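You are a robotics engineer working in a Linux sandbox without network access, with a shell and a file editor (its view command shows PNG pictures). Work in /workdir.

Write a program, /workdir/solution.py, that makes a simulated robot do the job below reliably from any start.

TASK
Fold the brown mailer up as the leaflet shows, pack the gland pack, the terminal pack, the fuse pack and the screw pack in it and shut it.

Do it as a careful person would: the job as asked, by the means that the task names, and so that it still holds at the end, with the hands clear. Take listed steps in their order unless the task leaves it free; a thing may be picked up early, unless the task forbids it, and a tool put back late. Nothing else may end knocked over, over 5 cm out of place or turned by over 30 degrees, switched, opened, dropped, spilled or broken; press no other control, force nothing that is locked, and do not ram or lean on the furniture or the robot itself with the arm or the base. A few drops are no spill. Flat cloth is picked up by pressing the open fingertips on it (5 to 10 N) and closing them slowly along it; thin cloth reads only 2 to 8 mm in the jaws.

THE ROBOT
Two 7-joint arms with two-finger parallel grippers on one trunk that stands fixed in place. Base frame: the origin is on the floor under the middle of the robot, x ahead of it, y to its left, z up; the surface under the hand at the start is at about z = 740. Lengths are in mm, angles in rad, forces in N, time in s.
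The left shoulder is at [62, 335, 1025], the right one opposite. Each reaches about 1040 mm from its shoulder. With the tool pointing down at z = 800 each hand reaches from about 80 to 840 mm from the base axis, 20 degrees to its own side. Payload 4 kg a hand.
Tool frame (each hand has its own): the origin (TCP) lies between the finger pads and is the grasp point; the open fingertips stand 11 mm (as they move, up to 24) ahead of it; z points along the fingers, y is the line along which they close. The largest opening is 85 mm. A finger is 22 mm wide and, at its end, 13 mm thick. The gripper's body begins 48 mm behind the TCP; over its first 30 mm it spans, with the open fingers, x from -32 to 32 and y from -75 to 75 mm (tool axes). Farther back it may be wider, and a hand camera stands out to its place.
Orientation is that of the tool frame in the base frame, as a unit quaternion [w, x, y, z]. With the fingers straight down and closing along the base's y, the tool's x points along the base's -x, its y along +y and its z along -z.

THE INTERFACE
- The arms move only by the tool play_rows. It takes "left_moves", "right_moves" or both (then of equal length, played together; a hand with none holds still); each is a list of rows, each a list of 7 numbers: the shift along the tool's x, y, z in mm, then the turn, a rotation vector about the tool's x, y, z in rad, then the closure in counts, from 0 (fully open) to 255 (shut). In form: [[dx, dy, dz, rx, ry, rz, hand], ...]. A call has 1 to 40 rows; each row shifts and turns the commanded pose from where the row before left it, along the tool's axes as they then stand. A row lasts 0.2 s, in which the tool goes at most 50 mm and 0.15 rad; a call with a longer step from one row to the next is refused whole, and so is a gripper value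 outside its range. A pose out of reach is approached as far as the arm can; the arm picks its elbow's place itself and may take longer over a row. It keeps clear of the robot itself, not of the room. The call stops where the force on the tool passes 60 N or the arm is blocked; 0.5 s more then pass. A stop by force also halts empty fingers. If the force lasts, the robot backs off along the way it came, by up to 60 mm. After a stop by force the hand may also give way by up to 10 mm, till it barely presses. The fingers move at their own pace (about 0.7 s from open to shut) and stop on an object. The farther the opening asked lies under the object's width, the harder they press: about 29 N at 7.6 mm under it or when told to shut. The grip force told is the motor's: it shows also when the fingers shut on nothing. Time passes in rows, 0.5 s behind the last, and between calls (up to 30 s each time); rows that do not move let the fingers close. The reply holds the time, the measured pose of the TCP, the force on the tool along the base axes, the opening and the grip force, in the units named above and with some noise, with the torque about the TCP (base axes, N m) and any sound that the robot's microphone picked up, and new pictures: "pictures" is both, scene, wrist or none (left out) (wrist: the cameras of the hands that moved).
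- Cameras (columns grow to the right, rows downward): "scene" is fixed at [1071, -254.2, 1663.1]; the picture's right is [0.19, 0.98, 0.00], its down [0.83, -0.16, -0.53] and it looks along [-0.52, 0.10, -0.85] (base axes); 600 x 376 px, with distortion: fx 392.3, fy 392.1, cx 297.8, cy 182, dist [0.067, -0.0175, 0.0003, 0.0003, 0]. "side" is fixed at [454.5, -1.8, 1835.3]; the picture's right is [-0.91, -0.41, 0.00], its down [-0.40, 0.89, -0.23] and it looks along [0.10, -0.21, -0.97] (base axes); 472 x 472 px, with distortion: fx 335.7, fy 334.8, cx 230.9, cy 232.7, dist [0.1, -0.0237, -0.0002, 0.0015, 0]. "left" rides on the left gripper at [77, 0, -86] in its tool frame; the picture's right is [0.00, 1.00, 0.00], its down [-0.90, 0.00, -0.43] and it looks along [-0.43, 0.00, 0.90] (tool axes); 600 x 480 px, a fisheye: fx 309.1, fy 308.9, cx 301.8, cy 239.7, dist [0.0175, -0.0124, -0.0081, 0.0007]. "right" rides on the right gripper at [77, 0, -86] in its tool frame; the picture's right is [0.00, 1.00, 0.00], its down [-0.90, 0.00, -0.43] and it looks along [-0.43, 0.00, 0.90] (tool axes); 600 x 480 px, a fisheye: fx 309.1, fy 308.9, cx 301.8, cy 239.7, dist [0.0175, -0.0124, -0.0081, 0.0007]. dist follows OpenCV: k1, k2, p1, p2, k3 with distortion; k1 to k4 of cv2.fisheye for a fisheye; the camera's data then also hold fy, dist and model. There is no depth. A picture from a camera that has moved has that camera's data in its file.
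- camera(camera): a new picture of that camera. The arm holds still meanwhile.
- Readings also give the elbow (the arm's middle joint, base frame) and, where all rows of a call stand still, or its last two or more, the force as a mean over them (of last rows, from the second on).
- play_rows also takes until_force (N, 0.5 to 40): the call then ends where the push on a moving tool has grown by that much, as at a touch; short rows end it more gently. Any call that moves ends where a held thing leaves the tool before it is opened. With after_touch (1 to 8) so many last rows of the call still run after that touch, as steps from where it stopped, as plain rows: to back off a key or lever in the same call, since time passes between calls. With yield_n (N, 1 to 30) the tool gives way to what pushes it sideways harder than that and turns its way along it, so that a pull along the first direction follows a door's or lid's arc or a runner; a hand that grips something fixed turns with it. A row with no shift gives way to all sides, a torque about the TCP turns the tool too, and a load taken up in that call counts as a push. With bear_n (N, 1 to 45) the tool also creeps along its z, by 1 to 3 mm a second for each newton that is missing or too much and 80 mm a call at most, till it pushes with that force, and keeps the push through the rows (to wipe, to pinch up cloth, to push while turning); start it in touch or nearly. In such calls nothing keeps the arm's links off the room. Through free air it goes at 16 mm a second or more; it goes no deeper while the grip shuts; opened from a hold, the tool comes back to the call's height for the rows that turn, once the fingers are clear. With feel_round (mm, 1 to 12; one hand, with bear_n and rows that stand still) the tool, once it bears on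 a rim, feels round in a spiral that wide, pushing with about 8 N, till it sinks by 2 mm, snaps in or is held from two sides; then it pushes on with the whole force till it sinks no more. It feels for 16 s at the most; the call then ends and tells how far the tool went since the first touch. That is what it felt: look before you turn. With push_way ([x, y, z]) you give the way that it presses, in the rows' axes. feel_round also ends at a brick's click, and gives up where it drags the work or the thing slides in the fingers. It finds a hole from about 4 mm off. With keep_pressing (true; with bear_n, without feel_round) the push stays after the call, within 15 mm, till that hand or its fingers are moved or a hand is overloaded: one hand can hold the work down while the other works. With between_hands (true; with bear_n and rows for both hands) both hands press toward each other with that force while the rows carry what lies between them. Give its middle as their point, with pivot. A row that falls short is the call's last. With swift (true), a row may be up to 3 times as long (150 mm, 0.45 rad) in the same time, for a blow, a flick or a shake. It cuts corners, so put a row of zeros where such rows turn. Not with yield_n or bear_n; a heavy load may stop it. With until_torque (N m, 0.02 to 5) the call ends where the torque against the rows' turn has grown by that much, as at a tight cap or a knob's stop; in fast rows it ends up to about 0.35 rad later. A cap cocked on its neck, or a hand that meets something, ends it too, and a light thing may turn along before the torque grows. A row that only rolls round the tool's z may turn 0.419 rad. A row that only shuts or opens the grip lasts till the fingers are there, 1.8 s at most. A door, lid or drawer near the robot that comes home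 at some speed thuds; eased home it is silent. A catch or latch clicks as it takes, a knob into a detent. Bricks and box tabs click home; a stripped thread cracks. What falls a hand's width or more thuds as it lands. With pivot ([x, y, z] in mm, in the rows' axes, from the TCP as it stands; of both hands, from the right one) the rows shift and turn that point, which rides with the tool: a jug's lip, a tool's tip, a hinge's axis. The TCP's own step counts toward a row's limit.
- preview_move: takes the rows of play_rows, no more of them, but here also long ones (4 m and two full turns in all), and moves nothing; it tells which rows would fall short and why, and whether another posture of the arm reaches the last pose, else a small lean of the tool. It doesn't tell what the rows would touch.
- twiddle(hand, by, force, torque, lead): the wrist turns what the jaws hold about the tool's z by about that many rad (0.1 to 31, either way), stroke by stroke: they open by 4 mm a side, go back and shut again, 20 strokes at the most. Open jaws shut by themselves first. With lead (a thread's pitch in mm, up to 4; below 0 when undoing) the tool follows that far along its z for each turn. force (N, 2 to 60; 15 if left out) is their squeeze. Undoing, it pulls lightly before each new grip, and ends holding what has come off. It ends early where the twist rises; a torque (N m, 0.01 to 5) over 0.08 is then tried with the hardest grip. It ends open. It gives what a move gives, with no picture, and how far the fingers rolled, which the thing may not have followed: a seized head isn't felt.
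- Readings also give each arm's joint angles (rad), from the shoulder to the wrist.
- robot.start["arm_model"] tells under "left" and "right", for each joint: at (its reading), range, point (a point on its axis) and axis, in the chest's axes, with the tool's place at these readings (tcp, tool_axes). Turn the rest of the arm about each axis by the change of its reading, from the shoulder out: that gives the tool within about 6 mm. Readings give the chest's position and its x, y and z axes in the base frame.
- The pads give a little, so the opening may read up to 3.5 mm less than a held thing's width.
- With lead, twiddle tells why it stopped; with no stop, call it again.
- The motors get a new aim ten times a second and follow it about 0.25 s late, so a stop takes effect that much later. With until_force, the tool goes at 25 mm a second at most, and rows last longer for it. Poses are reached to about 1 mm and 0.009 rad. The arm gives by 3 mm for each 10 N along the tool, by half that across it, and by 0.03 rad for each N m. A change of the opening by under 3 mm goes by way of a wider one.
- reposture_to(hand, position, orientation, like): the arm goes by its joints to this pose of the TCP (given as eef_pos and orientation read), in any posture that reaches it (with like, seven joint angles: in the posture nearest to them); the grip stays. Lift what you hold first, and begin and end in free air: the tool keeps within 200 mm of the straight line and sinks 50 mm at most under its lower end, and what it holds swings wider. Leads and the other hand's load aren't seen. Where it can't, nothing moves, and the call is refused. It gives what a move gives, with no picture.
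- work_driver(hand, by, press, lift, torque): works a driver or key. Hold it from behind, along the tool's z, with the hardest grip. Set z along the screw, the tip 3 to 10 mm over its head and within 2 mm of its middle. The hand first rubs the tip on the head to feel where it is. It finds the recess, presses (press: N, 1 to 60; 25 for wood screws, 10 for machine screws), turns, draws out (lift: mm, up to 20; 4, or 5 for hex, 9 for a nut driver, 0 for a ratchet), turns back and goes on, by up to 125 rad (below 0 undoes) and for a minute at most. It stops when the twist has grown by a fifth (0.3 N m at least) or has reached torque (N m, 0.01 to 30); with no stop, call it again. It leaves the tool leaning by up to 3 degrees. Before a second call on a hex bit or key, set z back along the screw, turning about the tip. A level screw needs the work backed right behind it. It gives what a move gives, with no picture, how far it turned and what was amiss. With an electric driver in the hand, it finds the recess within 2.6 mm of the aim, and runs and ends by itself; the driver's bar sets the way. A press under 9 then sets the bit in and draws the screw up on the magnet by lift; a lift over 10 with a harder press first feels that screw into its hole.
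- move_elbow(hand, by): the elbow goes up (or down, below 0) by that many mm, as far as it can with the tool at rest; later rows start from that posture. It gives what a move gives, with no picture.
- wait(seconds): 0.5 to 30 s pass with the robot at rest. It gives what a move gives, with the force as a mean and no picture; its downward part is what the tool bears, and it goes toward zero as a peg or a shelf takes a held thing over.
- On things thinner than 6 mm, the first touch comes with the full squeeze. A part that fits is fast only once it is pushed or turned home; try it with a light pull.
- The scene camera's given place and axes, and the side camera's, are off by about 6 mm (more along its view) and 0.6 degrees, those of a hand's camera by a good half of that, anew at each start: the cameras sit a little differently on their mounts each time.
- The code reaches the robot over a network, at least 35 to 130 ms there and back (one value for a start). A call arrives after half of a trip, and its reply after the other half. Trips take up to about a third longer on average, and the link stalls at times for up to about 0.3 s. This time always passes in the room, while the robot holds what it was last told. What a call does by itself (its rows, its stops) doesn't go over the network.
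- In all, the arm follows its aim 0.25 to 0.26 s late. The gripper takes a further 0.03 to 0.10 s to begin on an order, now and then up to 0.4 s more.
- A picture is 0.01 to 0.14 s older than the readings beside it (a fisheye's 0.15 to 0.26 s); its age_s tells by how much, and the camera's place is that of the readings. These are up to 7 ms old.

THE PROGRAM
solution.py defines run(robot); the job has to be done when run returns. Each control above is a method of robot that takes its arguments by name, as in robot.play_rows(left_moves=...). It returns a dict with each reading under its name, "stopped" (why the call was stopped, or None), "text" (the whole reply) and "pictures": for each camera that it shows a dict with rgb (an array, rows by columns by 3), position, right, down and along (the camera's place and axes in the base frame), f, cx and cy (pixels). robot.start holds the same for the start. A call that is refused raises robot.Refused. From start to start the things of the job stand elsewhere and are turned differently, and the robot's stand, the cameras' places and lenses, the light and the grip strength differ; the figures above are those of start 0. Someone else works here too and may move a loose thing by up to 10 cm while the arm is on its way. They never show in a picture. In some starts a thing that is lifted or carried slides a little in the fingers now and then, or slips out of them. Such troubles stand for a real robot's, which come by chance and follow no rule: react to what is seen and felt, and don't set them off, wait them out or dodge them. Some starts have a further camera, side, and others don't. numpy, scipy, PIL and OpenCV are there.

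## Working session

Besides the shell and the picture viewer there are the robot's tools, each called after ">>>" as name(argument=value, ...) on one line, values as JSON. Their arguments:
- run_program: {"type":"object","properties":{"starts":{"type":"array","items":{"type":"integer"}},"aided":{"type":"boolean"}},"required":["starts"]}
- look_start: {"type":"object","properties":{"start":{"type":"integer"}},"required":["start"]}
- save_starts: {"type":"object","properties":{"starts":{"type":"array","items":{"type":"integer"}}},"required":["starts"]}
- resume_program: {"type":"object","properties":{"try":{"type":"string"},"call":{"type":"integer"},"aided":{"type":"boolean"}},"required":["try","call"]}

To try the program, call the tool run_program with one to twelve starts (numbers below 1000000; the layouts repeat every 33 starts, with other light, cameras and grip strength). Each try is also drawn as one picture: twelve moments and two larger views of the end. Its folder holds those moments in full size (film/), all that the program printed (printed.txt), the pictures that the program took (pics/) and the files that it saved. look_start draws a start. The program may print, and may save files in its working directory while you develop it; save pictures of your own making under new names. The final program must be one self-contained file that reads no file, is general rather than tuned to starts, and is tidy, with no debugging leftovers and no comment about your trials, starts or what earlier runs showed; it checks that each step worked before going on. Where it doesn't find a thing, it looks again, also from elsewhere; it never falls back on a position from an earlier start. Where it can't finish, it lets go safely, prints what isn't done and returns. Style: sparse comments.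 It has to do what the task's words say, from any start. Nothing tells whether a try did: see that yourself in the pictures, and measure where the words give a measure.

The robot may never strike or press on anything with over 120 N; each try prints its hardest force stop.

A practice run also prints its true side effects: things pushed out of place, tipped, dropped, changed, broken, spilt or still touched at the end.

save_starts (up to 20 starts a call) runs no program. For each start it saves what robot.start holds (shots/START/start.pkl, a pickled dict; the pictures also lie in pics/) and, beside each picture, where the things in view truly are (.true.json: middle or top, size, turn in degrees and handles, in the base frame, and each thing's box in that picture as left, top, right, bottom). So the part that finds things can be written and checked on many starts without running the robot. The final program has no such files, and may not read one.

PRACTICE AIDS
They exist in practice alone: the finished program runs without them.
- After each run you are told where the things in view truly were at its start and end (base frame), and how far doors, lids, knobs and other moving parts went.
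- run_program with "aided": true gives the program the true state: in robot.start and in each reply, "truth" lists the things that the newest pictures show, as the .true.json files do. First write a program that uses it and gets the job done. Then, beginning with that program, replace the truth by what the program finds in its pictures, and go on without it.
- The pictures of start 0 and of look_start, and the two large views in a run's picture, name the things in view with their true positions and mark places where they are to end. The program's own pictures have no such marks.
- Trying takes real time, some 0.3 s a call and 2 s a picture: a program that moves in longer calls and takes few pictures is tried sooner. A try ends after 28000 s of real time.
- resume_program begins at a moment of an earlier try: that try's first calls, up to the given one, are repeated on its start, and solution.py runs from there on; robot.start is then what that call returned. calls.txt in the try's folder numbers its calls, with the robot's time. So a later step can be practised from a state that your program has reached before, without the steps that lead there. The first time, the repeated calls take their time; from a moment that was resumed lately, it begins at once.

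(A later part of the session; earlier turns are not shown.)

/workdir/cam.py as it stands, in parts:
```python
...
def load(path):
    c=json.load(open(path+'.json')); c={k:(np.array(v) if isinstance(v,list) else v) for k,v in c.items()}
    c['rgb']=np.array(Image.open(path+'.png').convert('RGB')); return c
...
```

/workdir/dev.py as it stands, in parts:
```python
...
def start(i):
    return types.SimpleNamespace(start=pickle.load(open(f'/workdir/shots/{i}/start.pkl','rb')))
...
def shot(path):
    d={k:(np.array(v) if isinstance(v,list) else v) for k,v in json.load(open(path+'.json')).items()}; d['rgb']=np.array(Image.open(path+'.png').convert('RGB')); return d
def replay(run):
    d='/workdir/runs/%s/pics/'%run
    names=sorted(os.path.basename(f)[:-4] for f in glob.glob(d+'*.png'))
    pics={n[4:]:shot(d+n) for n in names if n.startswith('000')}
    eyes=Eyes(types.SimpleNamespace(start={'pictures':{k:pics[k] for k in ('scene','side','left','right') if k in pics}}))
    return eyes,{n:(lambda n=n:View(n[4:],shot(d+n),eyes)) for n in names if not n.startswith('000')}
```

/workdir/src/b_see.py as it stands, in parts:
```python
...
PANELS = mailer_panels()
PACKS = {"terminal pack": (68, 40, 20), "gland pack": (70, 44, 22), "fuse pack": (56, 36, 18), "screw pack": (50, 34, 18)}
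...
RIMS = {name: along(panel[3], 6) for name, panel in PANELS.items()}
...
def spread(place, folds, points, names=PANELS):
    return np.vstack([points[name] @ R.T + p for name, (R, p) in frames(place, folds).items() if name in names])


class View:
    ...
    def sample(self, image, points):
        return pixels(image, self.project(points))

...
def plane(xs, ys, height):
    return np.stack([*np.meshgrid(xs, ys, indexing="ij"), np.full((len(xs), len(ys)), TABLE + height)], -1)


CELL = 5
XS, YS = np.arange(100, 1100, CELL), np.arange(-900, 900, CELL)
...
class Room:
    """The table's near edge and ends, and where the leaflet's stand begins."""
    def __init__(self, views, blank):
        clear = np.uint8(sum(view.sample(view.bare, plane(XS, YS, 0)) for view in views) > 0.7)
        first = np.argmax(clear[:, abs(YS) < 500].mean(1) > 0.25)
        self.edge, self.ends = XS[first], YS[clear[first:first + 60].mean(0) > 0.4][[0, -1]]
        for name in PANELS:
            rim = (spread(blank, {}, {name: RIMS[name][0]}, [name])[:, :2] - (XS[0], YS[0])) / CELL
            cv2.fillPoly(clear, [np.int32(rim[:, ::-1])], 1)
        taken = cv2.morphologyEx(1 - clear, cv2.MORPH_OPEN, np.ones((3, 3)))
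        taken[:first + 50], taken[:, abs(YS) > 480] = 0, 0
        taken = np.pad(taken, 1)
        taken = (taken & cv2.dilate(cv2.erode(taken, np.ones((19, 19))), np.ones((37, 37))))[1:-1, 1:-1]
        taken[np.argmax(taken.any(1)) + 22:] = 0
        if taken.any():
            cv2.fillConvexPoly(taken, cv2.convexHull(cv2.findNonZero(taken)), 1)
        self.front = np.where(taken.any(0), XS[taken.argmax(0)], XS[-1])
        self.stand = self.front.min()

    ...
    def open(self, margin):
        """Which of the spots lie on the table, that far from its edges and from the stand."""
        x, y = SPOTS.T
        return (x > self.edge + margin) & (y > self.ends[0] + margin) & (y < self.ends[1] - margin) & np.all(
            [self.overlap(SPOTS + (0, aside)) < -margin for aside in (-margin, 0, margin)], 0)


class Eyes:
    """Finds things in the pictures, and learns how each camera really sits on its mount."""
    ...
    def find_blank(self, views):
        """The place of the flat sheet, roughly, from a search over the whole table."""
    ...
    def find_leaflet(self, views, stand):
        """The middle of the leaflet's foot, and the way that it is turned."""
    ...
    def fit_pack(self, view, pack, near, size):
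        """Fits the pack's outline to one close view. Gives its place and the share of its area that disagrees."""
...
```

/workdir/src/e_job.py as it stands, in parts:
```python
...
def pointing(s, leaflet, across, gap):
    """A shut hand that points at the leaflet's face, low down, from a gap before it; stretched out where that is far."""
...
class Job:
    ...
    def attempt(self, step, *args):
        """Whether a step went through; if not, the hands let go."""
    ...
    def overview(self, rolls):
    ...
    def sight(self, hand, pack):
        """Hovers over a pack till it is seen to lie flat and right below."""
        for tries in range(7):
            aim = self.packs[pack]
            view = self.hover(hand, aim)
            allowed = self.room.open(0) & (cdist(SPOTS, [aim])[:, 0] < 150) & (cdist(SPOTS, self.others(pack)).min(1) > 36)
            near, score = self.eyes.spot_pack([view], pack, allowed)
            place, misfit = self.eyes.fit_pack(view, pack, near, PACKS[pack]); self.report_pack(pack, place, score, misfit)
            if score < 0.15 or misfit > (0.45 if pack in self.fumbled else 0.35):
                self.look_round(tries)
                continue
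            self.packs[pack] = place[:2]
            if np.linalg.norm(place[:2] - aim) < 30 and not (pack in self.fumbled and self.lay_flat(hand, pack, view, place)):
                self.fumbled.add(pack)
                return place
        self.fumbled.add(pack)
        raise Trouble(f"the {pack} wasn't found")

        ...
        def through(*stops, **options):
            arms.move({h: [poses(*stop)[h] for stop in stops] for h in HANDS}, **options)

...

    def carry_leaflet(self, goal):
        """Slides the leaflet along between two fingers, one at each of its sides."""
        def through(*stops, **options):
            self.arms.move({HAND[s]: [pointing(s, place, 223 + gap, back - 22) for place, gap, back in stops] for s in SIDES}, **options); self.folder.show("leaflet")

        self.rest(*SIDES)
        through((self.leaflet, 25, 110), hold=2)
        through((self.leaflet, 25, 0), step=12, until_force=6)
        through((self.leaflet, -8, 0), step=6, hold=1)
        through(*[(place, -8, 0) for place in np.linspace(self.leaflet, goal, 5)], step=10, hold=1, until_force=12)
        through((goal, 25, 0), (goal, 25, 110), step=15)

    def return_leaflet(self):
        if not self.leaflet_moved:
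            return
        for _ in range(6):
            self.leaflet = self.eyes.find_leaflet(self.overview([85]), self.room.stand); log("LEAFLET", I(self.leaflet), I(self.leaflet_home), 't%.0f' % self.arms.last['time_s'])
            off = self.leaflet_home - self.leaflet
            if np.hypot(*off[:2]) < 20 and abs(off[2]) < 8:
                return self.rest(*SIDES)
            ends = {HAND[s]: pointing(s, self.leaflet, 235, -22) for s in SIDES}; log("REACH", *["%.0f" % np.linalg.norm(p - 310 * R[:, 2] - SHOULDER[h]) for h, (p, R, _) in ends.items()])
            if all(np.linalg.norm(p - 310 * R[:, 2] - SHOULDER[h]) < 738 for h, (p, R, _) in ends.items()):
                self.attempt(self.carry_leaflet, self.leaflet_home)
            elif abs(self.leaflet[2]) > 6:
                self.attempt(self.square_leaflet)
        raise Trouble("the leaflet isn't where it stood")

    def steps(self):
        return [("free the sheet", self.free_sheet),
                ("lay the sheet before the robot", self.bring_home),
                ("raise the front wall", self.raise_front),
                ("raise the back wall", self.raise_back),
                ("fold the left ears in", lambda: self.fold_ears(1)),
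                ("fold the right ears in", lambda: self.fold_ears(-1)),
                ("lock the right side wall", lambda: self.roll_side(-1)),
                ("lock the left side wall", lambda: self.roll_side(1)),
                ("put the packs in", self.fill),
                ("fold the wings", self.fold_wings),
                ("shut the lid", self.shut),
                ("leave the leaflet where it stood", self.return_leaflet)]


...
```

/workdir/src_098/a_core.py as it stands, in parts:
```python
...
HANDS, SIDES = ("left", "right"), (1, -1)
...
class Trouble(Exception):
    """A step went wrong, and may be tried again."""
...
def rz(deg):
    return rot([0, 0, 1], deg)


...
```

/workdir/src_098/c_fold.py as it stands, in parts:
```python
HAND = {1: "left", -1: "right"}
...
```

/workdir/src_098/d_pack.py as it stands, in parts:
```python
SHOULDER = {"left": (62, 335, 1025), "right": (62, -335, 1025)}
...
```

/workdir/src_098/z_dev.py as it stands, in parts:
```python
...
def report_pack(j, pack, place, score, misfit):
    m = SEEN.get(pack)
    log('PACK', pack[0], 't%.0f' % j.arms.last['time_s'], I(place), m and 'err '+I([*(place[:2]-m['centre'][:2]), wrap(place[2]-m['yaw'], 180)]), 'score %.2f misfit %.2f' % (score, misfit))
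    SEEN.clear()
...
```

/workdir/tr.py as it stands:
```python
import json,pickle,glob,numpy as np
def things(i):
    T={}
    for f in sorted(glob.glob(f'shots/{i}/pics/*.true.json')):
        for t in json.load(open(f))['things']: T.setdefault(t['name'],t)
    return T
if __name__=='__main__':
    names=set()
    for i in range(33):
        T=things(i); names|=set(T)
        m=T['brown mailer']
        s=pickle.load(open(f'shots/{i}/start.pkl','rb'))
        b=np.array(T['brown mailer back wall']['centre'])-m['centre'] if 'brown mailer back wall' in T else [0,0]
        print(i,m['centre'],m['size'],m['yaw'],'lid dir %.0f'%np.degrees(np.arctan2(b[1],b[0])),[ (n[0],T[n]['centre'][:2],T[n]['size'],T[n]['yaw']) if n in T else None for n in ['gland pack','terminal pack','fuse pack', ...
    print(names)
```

```bash
cd /workdir; cat > t29.py <<'EOF'
from dev import *
run='099_start1017'
eyes,V=replay(run)
print(eyes.table)
views=eyes.first
print(eyes.find_blank(views))
clear = np.uint8(sum(view.sample(view.bare, plane(XS, YS, 0)) for view in views) > 0.7)
print(clear[:, abs(YS) < 500].mean(1).round(2)[::2])
ims=[cv2.resize(v.shot['rgb'],(450,360)) for v in views]
ms=[cv2.resize(np.uint8(np.dstack([v.card,v.bare,v.paper])*255),(450,360)) for v in views]
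Image.fromarray(np.vstack([np.hstack(ims),np.hstack(ms)])).save('v/a.png')
EOF
python3 t29.py; ls runs/099_start1013/pics | sort -n | tail -40 | grep png; tail -75 runs/099_start1013/calls.txt | awk '{printf "%s:%s:%s ", $1,$2,$4}'
```

```text
{'scene': array([131.88, 147.23, 155.82], dtype=float32), 'side': array([138.05, 150.91, 156.34], dtype=float32), 'left': array([136.3 , 150.75, 163.76], dtype=float32), 'right': array([132.62, 147.61, 158.21], dtype=float32)}
[548. -60. 272.]
[0.15 0.15 0.27 0.22 0.28 0.26 0.08 0.   0.   0.   0.   0.   0.   0.   0.   0.   0.   0.   0.01 0.   0.01 0.   0.02 0.02 0.01 0.85 1.   1.   1.   1.   0.95 0.95 0.92 0.68 0.61 0.61 0.62 0.63 0.64
 0.51 0.48 0.49 0.52 0.53 0.53 0.53 0.53 0.53 0.48 0.49 0.49 0.62 0.63 0.63 0.63 0.68 0.71 0.78 0.78 0.77 0.74 0.73 0.71 0.71 0.7  0.7  0.7  0.71 0.71 0.68 0.64 0.57 0.57 0.57 0.57 0.57 0.57 0.57
 0.57 0.57 0.57 0.54 0.53 0.53 0.52 0.51 0.51 0.54 0.57 0.53 0.53 0.53 0.53 0.53 0.53 0.53 0.54 0.54 0.55 0.56]
688_side.png
711_left.png
712_scene.png
713_side.png
734_left.png
735_right.png
736_scene.png
737_side.png
741_left.png
742_right.png
749_left.png
750_right.png
757_left.png
758_right.png
768_left.png
769_right.png
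780_left.png
781_right.png
790_left.png
791_right.png
678:1321.8:play_rows 679:1324.6:play_rows 680:1325.7:play_rows 681:1327.9:play_rows 682:1329.7:play_rows 683:1331.1:play_rows 684:1332.1:play_rows 685:1334.4:play_rows 686:1334.5:camera 687:1334.5:camera 688:1334.6:camera 689:1334.7:camera 690:1339.0:play_rows 691:1341.2:play_rows 692:1344.1:play_rows 693:1344.2:camera 694:1344.3:camera 695:1347.6:play_rows 696:1350.4:play_rows 697:1356.7:play_rows 698:1358.2:play_rows 699:1361.3:play_rows 700:1364.4:play_rows 701:1364.4:camera 702:1364.5:camera 703:1367.5:play_rows 704:1370.2:play_rows 705:1376.6:play_rows 706:1378.1:play_rows 707:1380.5:play_rows 708:1383.7:play_rows 709:1383.8:camera 710:1383.9:camera 711:1387.0:play_rows 712:1389.8:play_rows 713:1396.1:play_rows 714:1397.7:play_rows 715:1401.8:play_rows 716:1403.2:reposture_to 717:1405.7:play_rows 718:1408.7:play_rows 719:1408.7:camera 720:1408.8:camera 721:1411.7:play_rows 722:1415.3:play_rows 723:1419.3:play_rows 724:1420.9:play_rows 725:1425.2:play_rows 726:1428.5:reposture_to 727:1432.3:play_rows 728:1434.7:reposture_to 729:1437.8:play_rows 730:1440.8:play_rows 731:1440.9:camera 732:1441.0:camera 733:1443.9:play_rows 734:1447.6:play_rows 735:1453.4:play_rows 736:1455.2:play_rows 737:1468.0:play_rows 738:1470.7:play_rows 739:1474.0:play_rows 740:1477.8:play_rows 741:1477.8:camera 742:1477.9:camera 743:1480.8:play_rows 744:1484.5:play_rows 745:1489.7:play_rows 746:1491.7:play_rows 747:1504.8:play_rows 748:1507.7:play_rows 749:1509.3:play_rows 750:1511.7:play_rows 751:1513.6:play_rows 752:1516.3:reposture_to 
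```

View /workdir/v/a.png

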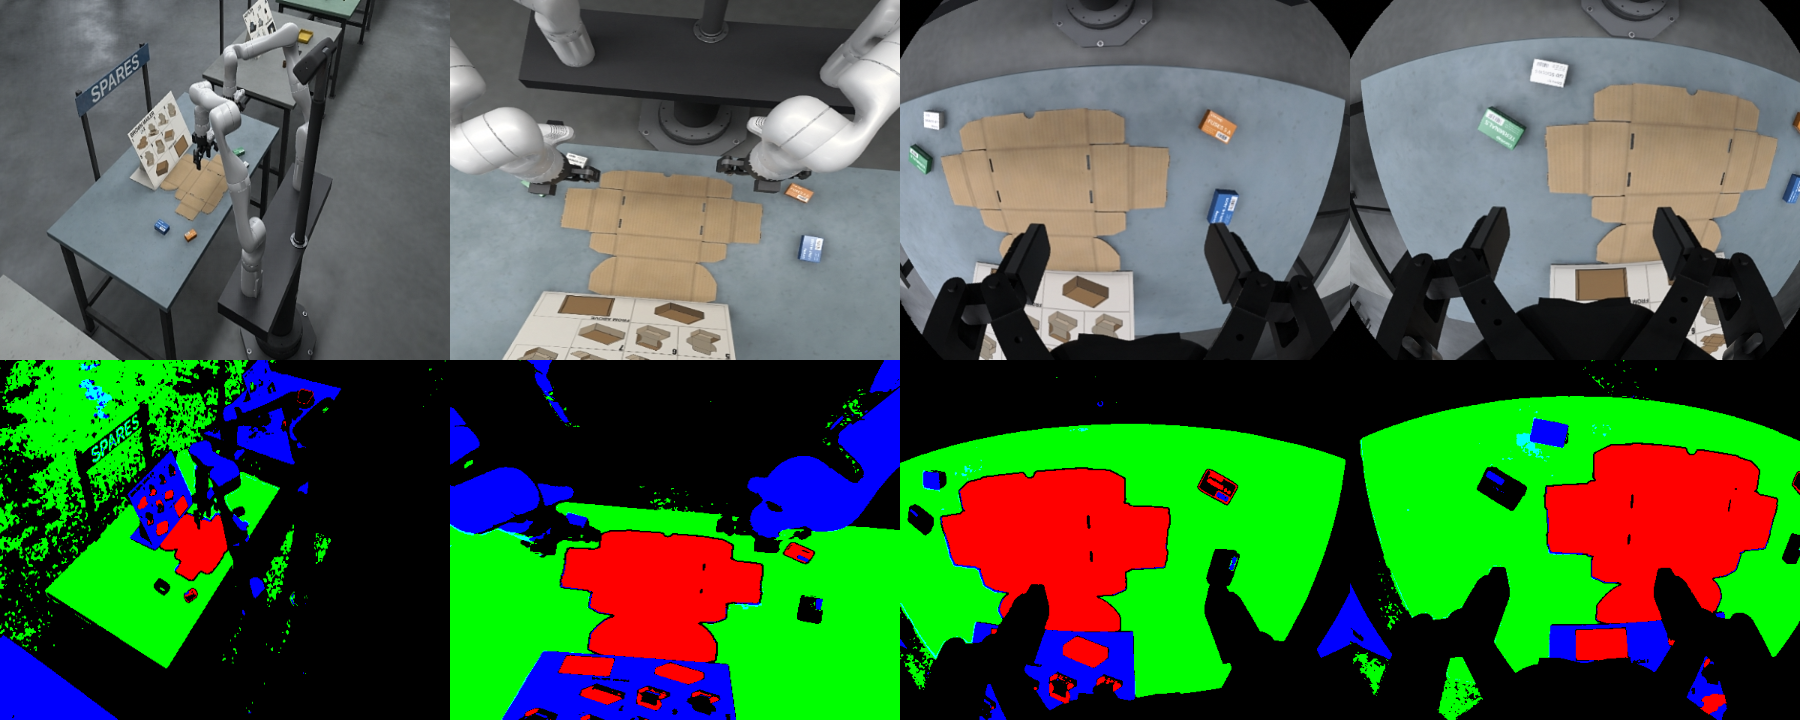

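View /workdir/runs/099_start1013/film.png

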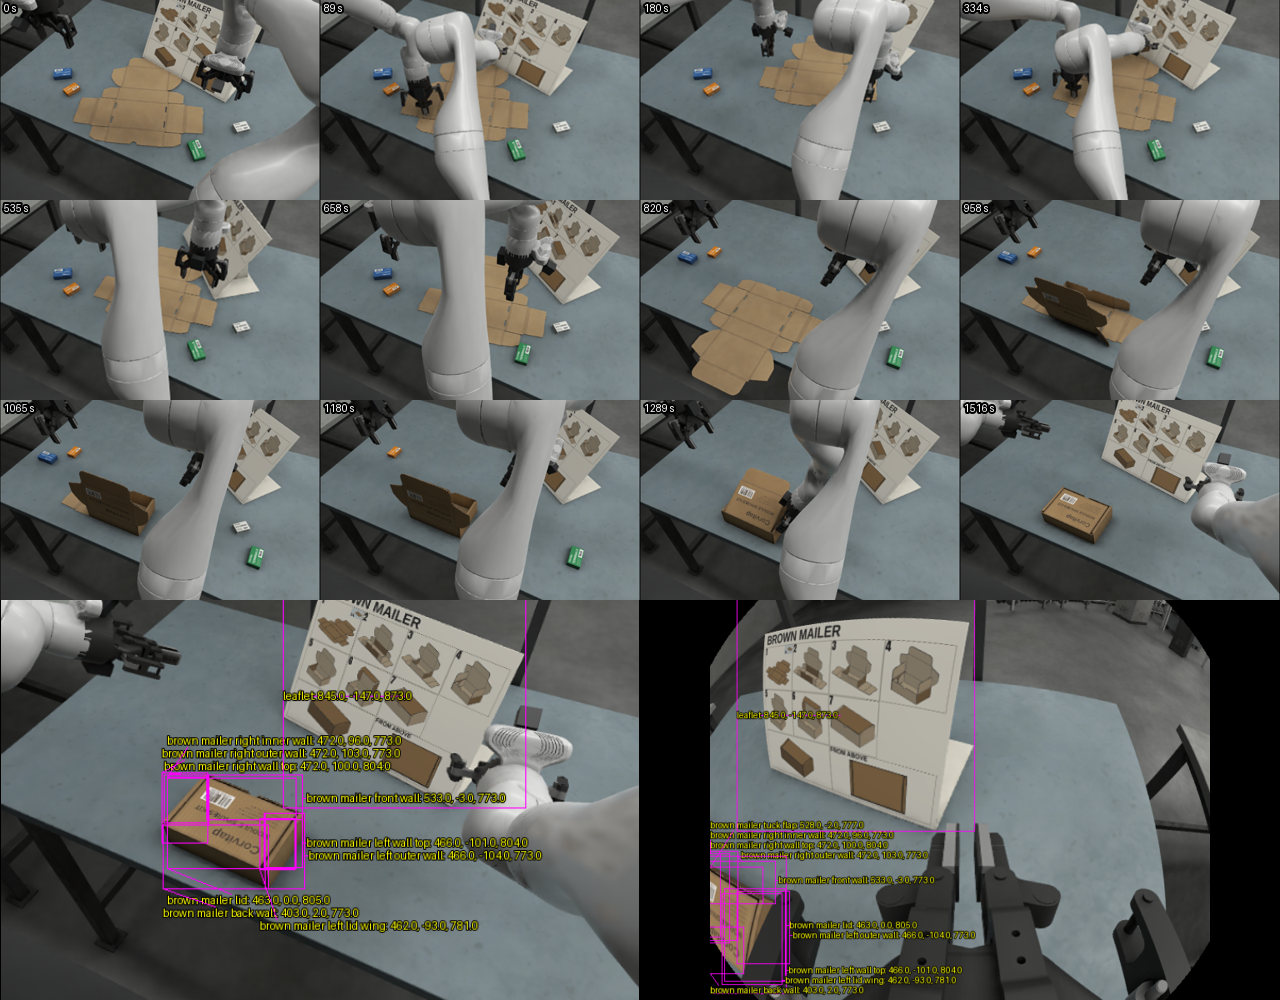

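```bash
cd /workdir; cat > t30.py <<'EOF'
from dev import *
for run,lay in (('099_start1013',23),('099_start1020',30),('098_start1007',17)):
    eyes,V=replay(run)
    first=eyes.first; place=eyes.find_blank(first); room=Room(first,place)
    print(run,'home',eyes.find_leaflet(first,room.stand), room.edge)
    for f in glob.glob(f'shots/{lay}/pics/*.true.json'):
        d=json.load(open(f)); d=d if isinstance(d,list) else d.get('things',d)
        for t in d:
            if t['name']=='leaflet': print('  true',t.get('centre') or t.get('middle'),t.get('yaw'))
    names=sorted(V,key=lambda n:int(n.split('_')[0]))
    k=max(i for i,n in enumerate(names) if n.endswith('scene'))
    rest=[n for n in names[k:] if n.endswith(('left','right'))]
    for a,b in zip(rest[::2],rest[1::2]):
        print('  ',a,eyes.find_leaflet([V[a](),V[b]()],room.stand))
EOF
python3 t30.py; grep -n "class Room" -A22 src/b_see.py | head -5; ls shots | wc -l
```

```text
099_start1013 home [ 756.5 -127.5  -12.5] 355
   741_left [ 851.9  -228.75  -38.5 ]
   749_left [ 884.6  -251.25  -29.  ]
   757_left [ 923.   -273.75  -21.8 ]
   768_left [ 975.5 -285.     3. ]
   780_left [ 926.  -286.5   -2. ]
   790_left [ 924.5 -321.     8.2]
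099_start1020 home [854.1  -33.75  -6.5 ] 295
   618_left [924.9 -60.  -16. ]
   628_left [863.4 -37.5  -8. ]
098_start1007 home [826.1  15.    4.2] 285
   554_left [873.5  -48.75 -13.7 ]
   564_left [821.    11.25   3.7 ]
173:class Room:
174-    """The table's near edge and ends, and where the leaflet's stand begins."""
175-
176-    def __init__(self, views, blank):
177-        clear = np.uint8(sum(view.sample(view.bare, plane(XS, YS, 0)) for view in views) > 0.7)
53
```

```bash
cd /workdir; cat > t31.py <<'EOF'
from dev import *
from multiprocessing import Pool
def est(views,blank):
    clear = np.uint8(sum(view.sample(view.bare, plane(XS, YS, 0)) for view in views) > 0.7)
    old=XS[np.argmax(clear[:, abs(YS) < 500].mean(1) > 0.25)]
    for name in PANELS:
        rim = (spread(blank, {}, {name: RIMS[name][0]}, [name])[:, :2] - (XS[0], YS[0])) / CELL
        cv2.fillPoly(clear, [np.int32(rim[:, ::-1])], 1)
    fr=clear[:, abs(YS) < 500].mean(1)
    first=np.argmax(np.cumsum(0.45-fr)[:90])+1
    col=clear[first:first + 60].mean(0)
    run=np.r_[0,np.cumsum(col-0.4)]
    return '%d %d (%.2f %.2f) ends %s %s'%(old,XS[first],fr[:first-1].max(),fr[first+1:first+30].min(),YS[col>0.4][[0,-1]],YS[[run[:180].argmin(),179+run[180:].argmax()]])
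def one(run):
    eyes,V=replay(run)
    names=sorted(V,key=lambda n:int(n.split('_')[0]))
    out=run[-4:]+' first '+est(eyes.first,eyes.find_blank(eyes.first))
    if names:
        views=[V[n]() for n in names[:4+len(eyes.fixed)]]
        out+=' | survey '+est(views,eyes.find_blank(views))
    return out
runs=[os.path.basename(d) for d in sorted(glob.glob('runs/09[89]_start*'))]
for o in Pool(2).map(one,runs): print(o)
EOF
time python3 t31.py
```

```text
1000 first 295 295 (0.01 0.84) ends [-705  605] [-705  605] | survey 295 295 (0.01 0.84) ends [-705  605] [-705  605]
1001 first 255 250 (0.32 0.75) ends [-745  570] [-745  570] | survey 250 250 (0.32 0.94) ends [-750  570] [-750  570]
1002 first 240 240 (0.08 0.90) ends [-700  595] [-700  595] | survey 240 240 (0.08 0.87) ends [-700  600] [-700  600]
1003 first 400 400 (0.18 0.86) ends [-555  750] [-555  750] | survey 395 395 (0.18 0.89) ends [-565  750] [-565  750]
1004 first 295 295 (0.00 0.99) ends [-730  600] [-730  600] | survey 295 295 (0.00 0.99) ends [-730  605] [-730  605]
1005 first 290 290 (0.00 0.73) ends [-730  595] [-730  595] | survey 290 295 (0.18 0.91) ends [-725  600] [-725  600]
1006 first 400 400 (0.13 0.93) ends [-740  555] [-740  555] | survey 400 400 (0.13 0.94) ends [-760  560] [-760  560]
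1007 first 285 285 (0.06 0.87) ends [-645  645] [-645  645] | survey 285 285 (0.03 0.87) ends [-645  640] [-645  640]
1008 first 250 255 (0.03 0.93) ends [-600  700] [-600  700] | survey 250 250 (0.01 0.93) ends [-595  700] [-595  700]
1009 first 290 295 (0.11 0.89) ends [-665  650] [-665  650] | survey 290 295 (0.05 0.88) ends [-665  650] [-665  650]
1010 first 255 255 (0.00 0.94) ends [-700  580] [-700  580] | survey 250 250 (0.00 0.94) ends [-695  600] [-695  600]
1011 first 350 350 (0.20 0.93) ends [-600  690] [-600  690] | survey 350 350 (0.20 0.92) ends [-595  700] [-595  700]
1012 first 245 245 (0.00 0.88) ends [-735  550] [-735  550] | survey 245 245 (0.01 0.87) ends [-750  545] [-750  545]
1013 first 355 355 (0.00 0.93) ends [-735  550] [-735  550] | survey 350 350 (0.01 0.90) ends [-680  550] [-685  550]
1014 first 300 300 (0.20 0.95) ends [-545  750] [-545  750] | survey 300 300 (0.20 0.93) ends [-550  750] [-550  750]
1015 first 350 350 (0.26 0.93) ends [-655  645] [-655  645] | survey 345 345 (0.26 0.79) ends [-650  645] [-650  645]
1016 first 395 400 (0.04 0.92) ends [-710  600] [-710  600] | survey 395 395 (0.03 0.94) ends [-710  600] [-710  600]
1017 first 120 350 (0.32 0.92) ends [-690  605] [-690  605]
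1018 first 295 295 (0.01 0.77) ends [-705  600] [-705  600] | survey 295 295 (0.02 0.71) ends [-705  600] [-705  600]
1019 first 295 295 (0.04 0.97) ends [-690  605] [-690  605] | survey 295 300 (0.05 0.96) ends [-700  605] [-700  605]
1020 first 295 295 (0.00 0.92) ends [-650  645] [-650  645] | survey 295 295 (0.00 0.92) ends [-650  645] [-650  645]
1021 first 335 340 (0.01 0.86) ends [-660  645] [-660  645] | survey 335 340 (0.01 0.93) ends [-650  645] [-650  645]
1022 first 400 400 (0.20 0.92) ends [-700  615] [-700  615] | survey 400 400 (0.20 0.92) ends [-695  615] [-695  615]
1023 first 345 345 (0.02 0.94) ends [-700  595] [-700  595] | survey 345 345 (0.05 0.90) ends [-700  595] [-700  595]
real	0m13.427s
user	0m24.498s
sys	0m1.039s
```

```bash
cd /workdir; cp -r src src_099; python3 - <<'EOF'
p='src/b_see.py'; s=open(p).read()
old=s[s.index("        first = np.argmax(clear[:, abs(YS) < 500]"):s.index("        taken = cv2.morphologyEx(1 - clear")]
new='''        for name in PANELS:
            rim = (spread(blank, {}, {name: RIMS[name][0]}, [name])[:, :2] - (XS[0], YS[0])) / CELL
            cv2.fillPoly(clear, [np.int32(rim[:, ::-1])], 1)
        first = np.cumsum(clear[:90, abs(YS) < 500].mean(1) - 0.5).argmin() + 1
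        across = np.cumsum(clear[first:first + 60].mean(0) - 0.4)
        self.edge, self.ends = XS[first], (YS[across[YS < 0].argmin() + 1], YS[across.argmax()])
'''
s=s.replace(old,new); open(p,'w').write(s)
p='src/e_job.py'; s=open(p).read()
s=s.replace('''            place, misfit = self.eyes.fit_pack(view, pack, near, PACKS[pack]); self.report_pack(pack, place, score, misfit)
            if score < 0.15 or misfit > (0.45 if pack in self.fumbled else 0.35):''','''            place, misfit = self.eyes.fit_pack(view, pack, near, PACKS[pack]) if score > 0.15 else (None, 1)
            if misfit > (0.45 if pack in self.fumbled else 0.35):''')
old=s[s.index("    def return_leaflet(self):"):s.index("    def steps(self):")]
new='''    def leaflet_back(self):
        self.leaflet = self.eyes.find_leaflet(self.overview([85]), self.room.stand); log("LEAFLET", I(self.leaflet), I(self.leaflet_home), 't%.0f' % self.arms.last['time_s'])
        off = self.leaflet_home - self.leaflet
        return np.hypot(*off[:2]) < 20 and abs(off[2]) < 8

    def return_leaflet(self):
        if not self.leaflet_moved:
            return
        for tries_left in range(9, -1, -1):
            if self.leaflet_back():
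                return self.rest(*SIDES)
            ends = {HAND[s]: pointing(s, self.leaflet, 235, -22) for s in SIDES}; log("REACH", *["%.0f" % np.linalg.norm(p - 310 * R[:, 2] - SHOULDER[h]) for h, (p, R, _) in ends.items()])
            reached = all(np.linalg.norm(p - 310 * R[:, 2] - SHOULDER[h]) < 738 for h, (p, R, _) in ends.items())
            if not tries_left or not reached and abs(self.leaflet[2]) < 6:
                raise Trouble("the leaflet isn't where it stood")
            self.attempt(self.carry_leaflet if reached else self.square_leaflet)

'''
s=s.replace(old,new)
s=s.replace("    def carry_leaflet(self, goal):","    def carry_leaflet(self):")
s=s.replace('''        through(*[(place, -8, 0) for place in np.linspace(self.leaflet, goal, 5)], step=10, hold=1, until_force=12)
        through((goal, 25, 0), (goal, 25, 110), step=15)''','''        through(*[(place, -8, 0) for place in np.linspace(self.leaflet, self.leaflet_home, 5)], step=10, hold=1, until_force=12)
        through((self.leaflet_home, 25, 0), (self.leaflet_home, 25, 110), step=15)''')
s=s.replace('"""Slides the leaflet along between two fingers, one at each of its sides."""','"""Slides the leaflet back between two fingers, one at each of its sides."""')
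open(p,'w').write(s)
EOF
cat > t32.py <<'EOF'
from dev import *
from multiprocessing import Pool
def depth(place,leaflet):
    rim = spread(place, {}, {name: RIMS[name][0] for name in PANELS})[:, :2]
    rim = (rim - leaflet[:2]) @ rz(leaflet[2])[:2, :2]
    return np.vstack([rim[abs(rim[:, 1]) < 215], (-999, 0)])[:,0].max()
def one(a):
    if isinstance(a,int): eyes=Eyes(start(a)); n=a
    else: eyes=replay(a)[0]; n=int(a[-4:])
    v=eyes.first; place=eyes.find_blank(v); room=Room(v,place); lf=eyes.find_leaflet(v,room.stand)
    return n%33,'%d%s e%d %d..%d s%d d%.0f'%(n,'' if 'side' in eyes.fixed else '*',room.edge,*room.ends,room.stand,depth(place,lf))
jobs=sorted(int(d) for d in os.listdir('shots') if d.isdigit())+[os.path.basename(d) for d in sorted(glob.glob('runs/09[89]_start*'))]
res={}
for k,o in Pool(2).map(one,jobs): res.setdefault(k,[]).append(o)
for k in sorted(res): print(k,' | '.join(res[k]))
EOF
time python3 t32.py
```

```text
0 0 e350 -700..600 s895 d-21 | 1023 e345 -700..595 s900 d-18
1 1 e255 -705..600 s755 d27 | 34 e250 -700..595 s755 d33
2 2 e255 -600..700 s800 d22 | 35 e245 -600..705 s790 d9
3 3 e300 -645..650 s840 d-40 | 36 e300 -715..655 s845 d-41
4 4 e290 -760..540 s845 d-66 | 37 e295 -745..545 s815 d-69
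5 5 e245 -650..640 s705 d-99 | 38 e235 -660..645 s705 d-109
6 6 e350 -550..740 s870 d18 | 39 e350 -565..760 s875 d14
7 7 e400 -595..690 s965 d-127 | 40 e395 -605..710 s970 d-132
8 8 e245 -610..700 s805 d-81 | 41 e260 -600..705 s810 d-69
9 9 e345 -680..640 s875 d-33 | 42 e350 -650..650 s875 d-34
10 10 e300 -695..610 s850 d-36 | 43 e300 -705..590 s835 d-30 | 1000 e295 -705..605 s845 d-39
11 11 e245 -785..530 s715 d-108 | 1001 e250 -745..570 s710 d-98
12 12 e250 -710..605 s815 d-116 | 45 e250 -690..605 s810 d-117 | 1002 e240 -700..595 s810 d-124
13 13 e395 -565..745 s895 d-105 | 46 e400 -550..745 s900 d-101 | 1003 e400 -555..750 s905 d-110
14 14 e300 -695..600 s790 d-60 | 1004 e295 -730..600 s790 d-65
15 15 e295 -710..600 s800 d-34 | 48 e285 -695..585 s800 d-26 | 1005 e290 -730..595 s780 d-22
16 16 e400 -750..550 s930 d-125 | 49 e400 -760..545 s935 d-131 | 1006 e400 -740..555 s935 d-123
17 17 e295 -660..655 s810 d31 | 50 e290 -675..650 s805 d33 | 1007 e285 -645..645 s800 d30
18 18 e240 -600..690 s660 d-12 | 1008 e255 -600..700 s655 d-5
19 19 e300 -650..645 s845 d-3 | 1009 e295 -665..650 s845 d-8
20 20 e255 -705..590 s745 d-38 | 1010 e255 -700..580 s745 d-42
21 21 e345 -600..700 s805 d-59 | 54 e350 -610..700 s850 d-62 | 87 e345 -610..695 s810 d-57 | 120 e340 -595..690 s805 d-59 | 153 e335 -605..695 s810 d-62 | 186 e345 -585..705 s805 d-58 | 1011 e350 -600..690 s810 d-55
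22 22 e230 -765..550 s785 d-66 | 1012 e245 -735..550 s790 d-51
23 23 e345 -750..545 s720 d50 | 1013 e355 -735..550 s725 d60
24 24 e300 -560..750 s860 d-119 | 1014 e300 -545..750 s850 d-125
25 25 e350 -650..645 s860 d-167 | 1015 e350 -655..645 s850 d-171
26 26 e400 -700..590 s905 d-65 | 1016 e400 -710..600 s920 d-67
27 27 e345 -690..620 s785 d67 | 1017 e350 -690..605 s790 d73
28 28 e295 -705..610 s775 d-7 | 1018 e295 -705..600 s770 d13
29 29 e295 -710..610 s810 d-107 | 1019 e295 -690..605 s810 d-108
30 30 e300 -660..645 s840 d45 | 1020 e295 -650..645 s840 d49
31 31 e345 -695..645 s870 d-6 | 1021 e340 -660..645 s855 d-16
32 32 e395 -705..610 s920 d-88 | 1022 e400 -700..615 s915 d-92
real	0m25.995s
user	0m47.775s
sys	0m0.954s
```

```bash
cd /workdir; cat mk.py; cat e1.py; tail -22 src/z_dev.py; cat lg.sh
```

```text
import sys,glob
a=sys.argv[1:]; stop=None
if a and a[-1].startswith('stop='): stop=a.pop()[5:]
res=None
if a:
    d='runs/'+a[0] if '_' in a[0] else glob.glob('runs/%03d_*'%int(a[0]))[0]; stage=a[1]; want=a[2] if len(a)>2 else stage
    mf=glob.glob(d+'/**/marks.txt',recursive=True)[0]
    l=[x for x in open(mf) if x.startswith('@ '+want+' ')][-1].split()
    res=(stage,l[3])
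    calls=[x.split() for x in open(d+'/calls.txt')]
    print('try',d[5:],'call',[c[0] for c in calls if abs(float(c[1])-float(l[2]))<0.06])
src=''.join(open(f).read() for f in sorted(glob.glob('src/*.py')))+open('e1.py').read()+f'\nRESUME={res!r}\nSTOP={stop!r}\n'
compile(src,'solution.py','exec'); open('solution.py','w').write(src)
STAGES=[('free',Job.free_sheet),('home',Job.bring_home),('front',Job.raise_front),('back',Job.raise_back),('ears1',lambda j:j.fold_ears(1)),('ears2',lambda j:j.fold_ears(-1)),
('side1',lambda j:j.roll_side(-1)),('side2',lambda j:j.roll_side(1)),('fill',Job.fill),('wings',Job.fold_wings),('shut',Job.shut),('leaflet',Job.return_leaflet)]
                      *[l[:200] for l in r['text'].split('\n') if not l.startswith(('left', 'right', 'chest', 'time_s', 'stopped', 'stops so', 'pictures'))], file=open('joints.txt', 'a'))
            return r
        return call
def run(robot):
    robot = Spy(robot)
    names = [n for n, _ in STAGES]; first = 0
    if RESUME:
        first = names.index(RESUME[0]); st = pickle.loads(base64.b64decode(RESUME[1]))
        j = Job.__new__(Job); j.arms = a = Arms(robot); j.seen = {}; j.eyes = e = Eyes.__new__(Eyes); j.folder = Folder(a); e.robot = robot
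        j.room = Room.__new__(Room); vars(j.room).update(st.get('room', {})); vars(j).update(st['job']); a.aim, a.grip, a.model, j.place, e.mounts, e.table, e.fixed = (st[k] for k in ('aim', 'grip', 'model', 'place', 'mounts', 'table', 'fixed'))
        for h in HANDS:
            if np.linalg.norm(a.aim[h][0] - a.pose(h)[0]) > 40: a.aim[h], a.grip[h] = a.pose(h), counts(min(85, a.opening(h)))
    else: j = Job(robot)
    try:
        for n, fn in STAGES[first:]:
            mark(j, n); log('--', n)
            if n == STOP: break
            fn(j)
        else: mark(j, 'end')
        print('reached', n)
    except (Trouble, Lost, robot.Refused) as e:
        both_('TROUBLE in', n, e); j.folder.show('at'); log(j.arms.last['left_joint angles'], j.arms.last['right_joint angles'])
#!/bin/bash
# lg.sh run every starts...
r=$1; e=$2; shift; shift
for k in "$@"; do d=runs/${r}_start$k; echo == $d; grep -vE "^(SEE|ROOM|SPOT|--|held|down|squeeze|\[)" $d/log.txt | awk -v e=$e '/^push/{n++; last=$0; if(n%e==6%e){print; last=""}; next}{if(last!="")print last; last="";n=0; if($0!=prev)print; prev=$0}' | cut -c1-100 | awk '/^DEPTH/{if($NF==t){keep=$0;next} if(keep)print keep; keep=$0;t=$NF;next}{if(keep)print keep;keep="";print}END{if(keep)print keep}'; done
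```

```bash
cd /workdir; cat e_main.py > e1.py; cat >> e1.py <<'EOF'
_run = run
def run(robot):
    robot.start["pictures"].pop("side", None)
    _run(robot)
EOF
python3 mk.py
```

```text
(no output)
```

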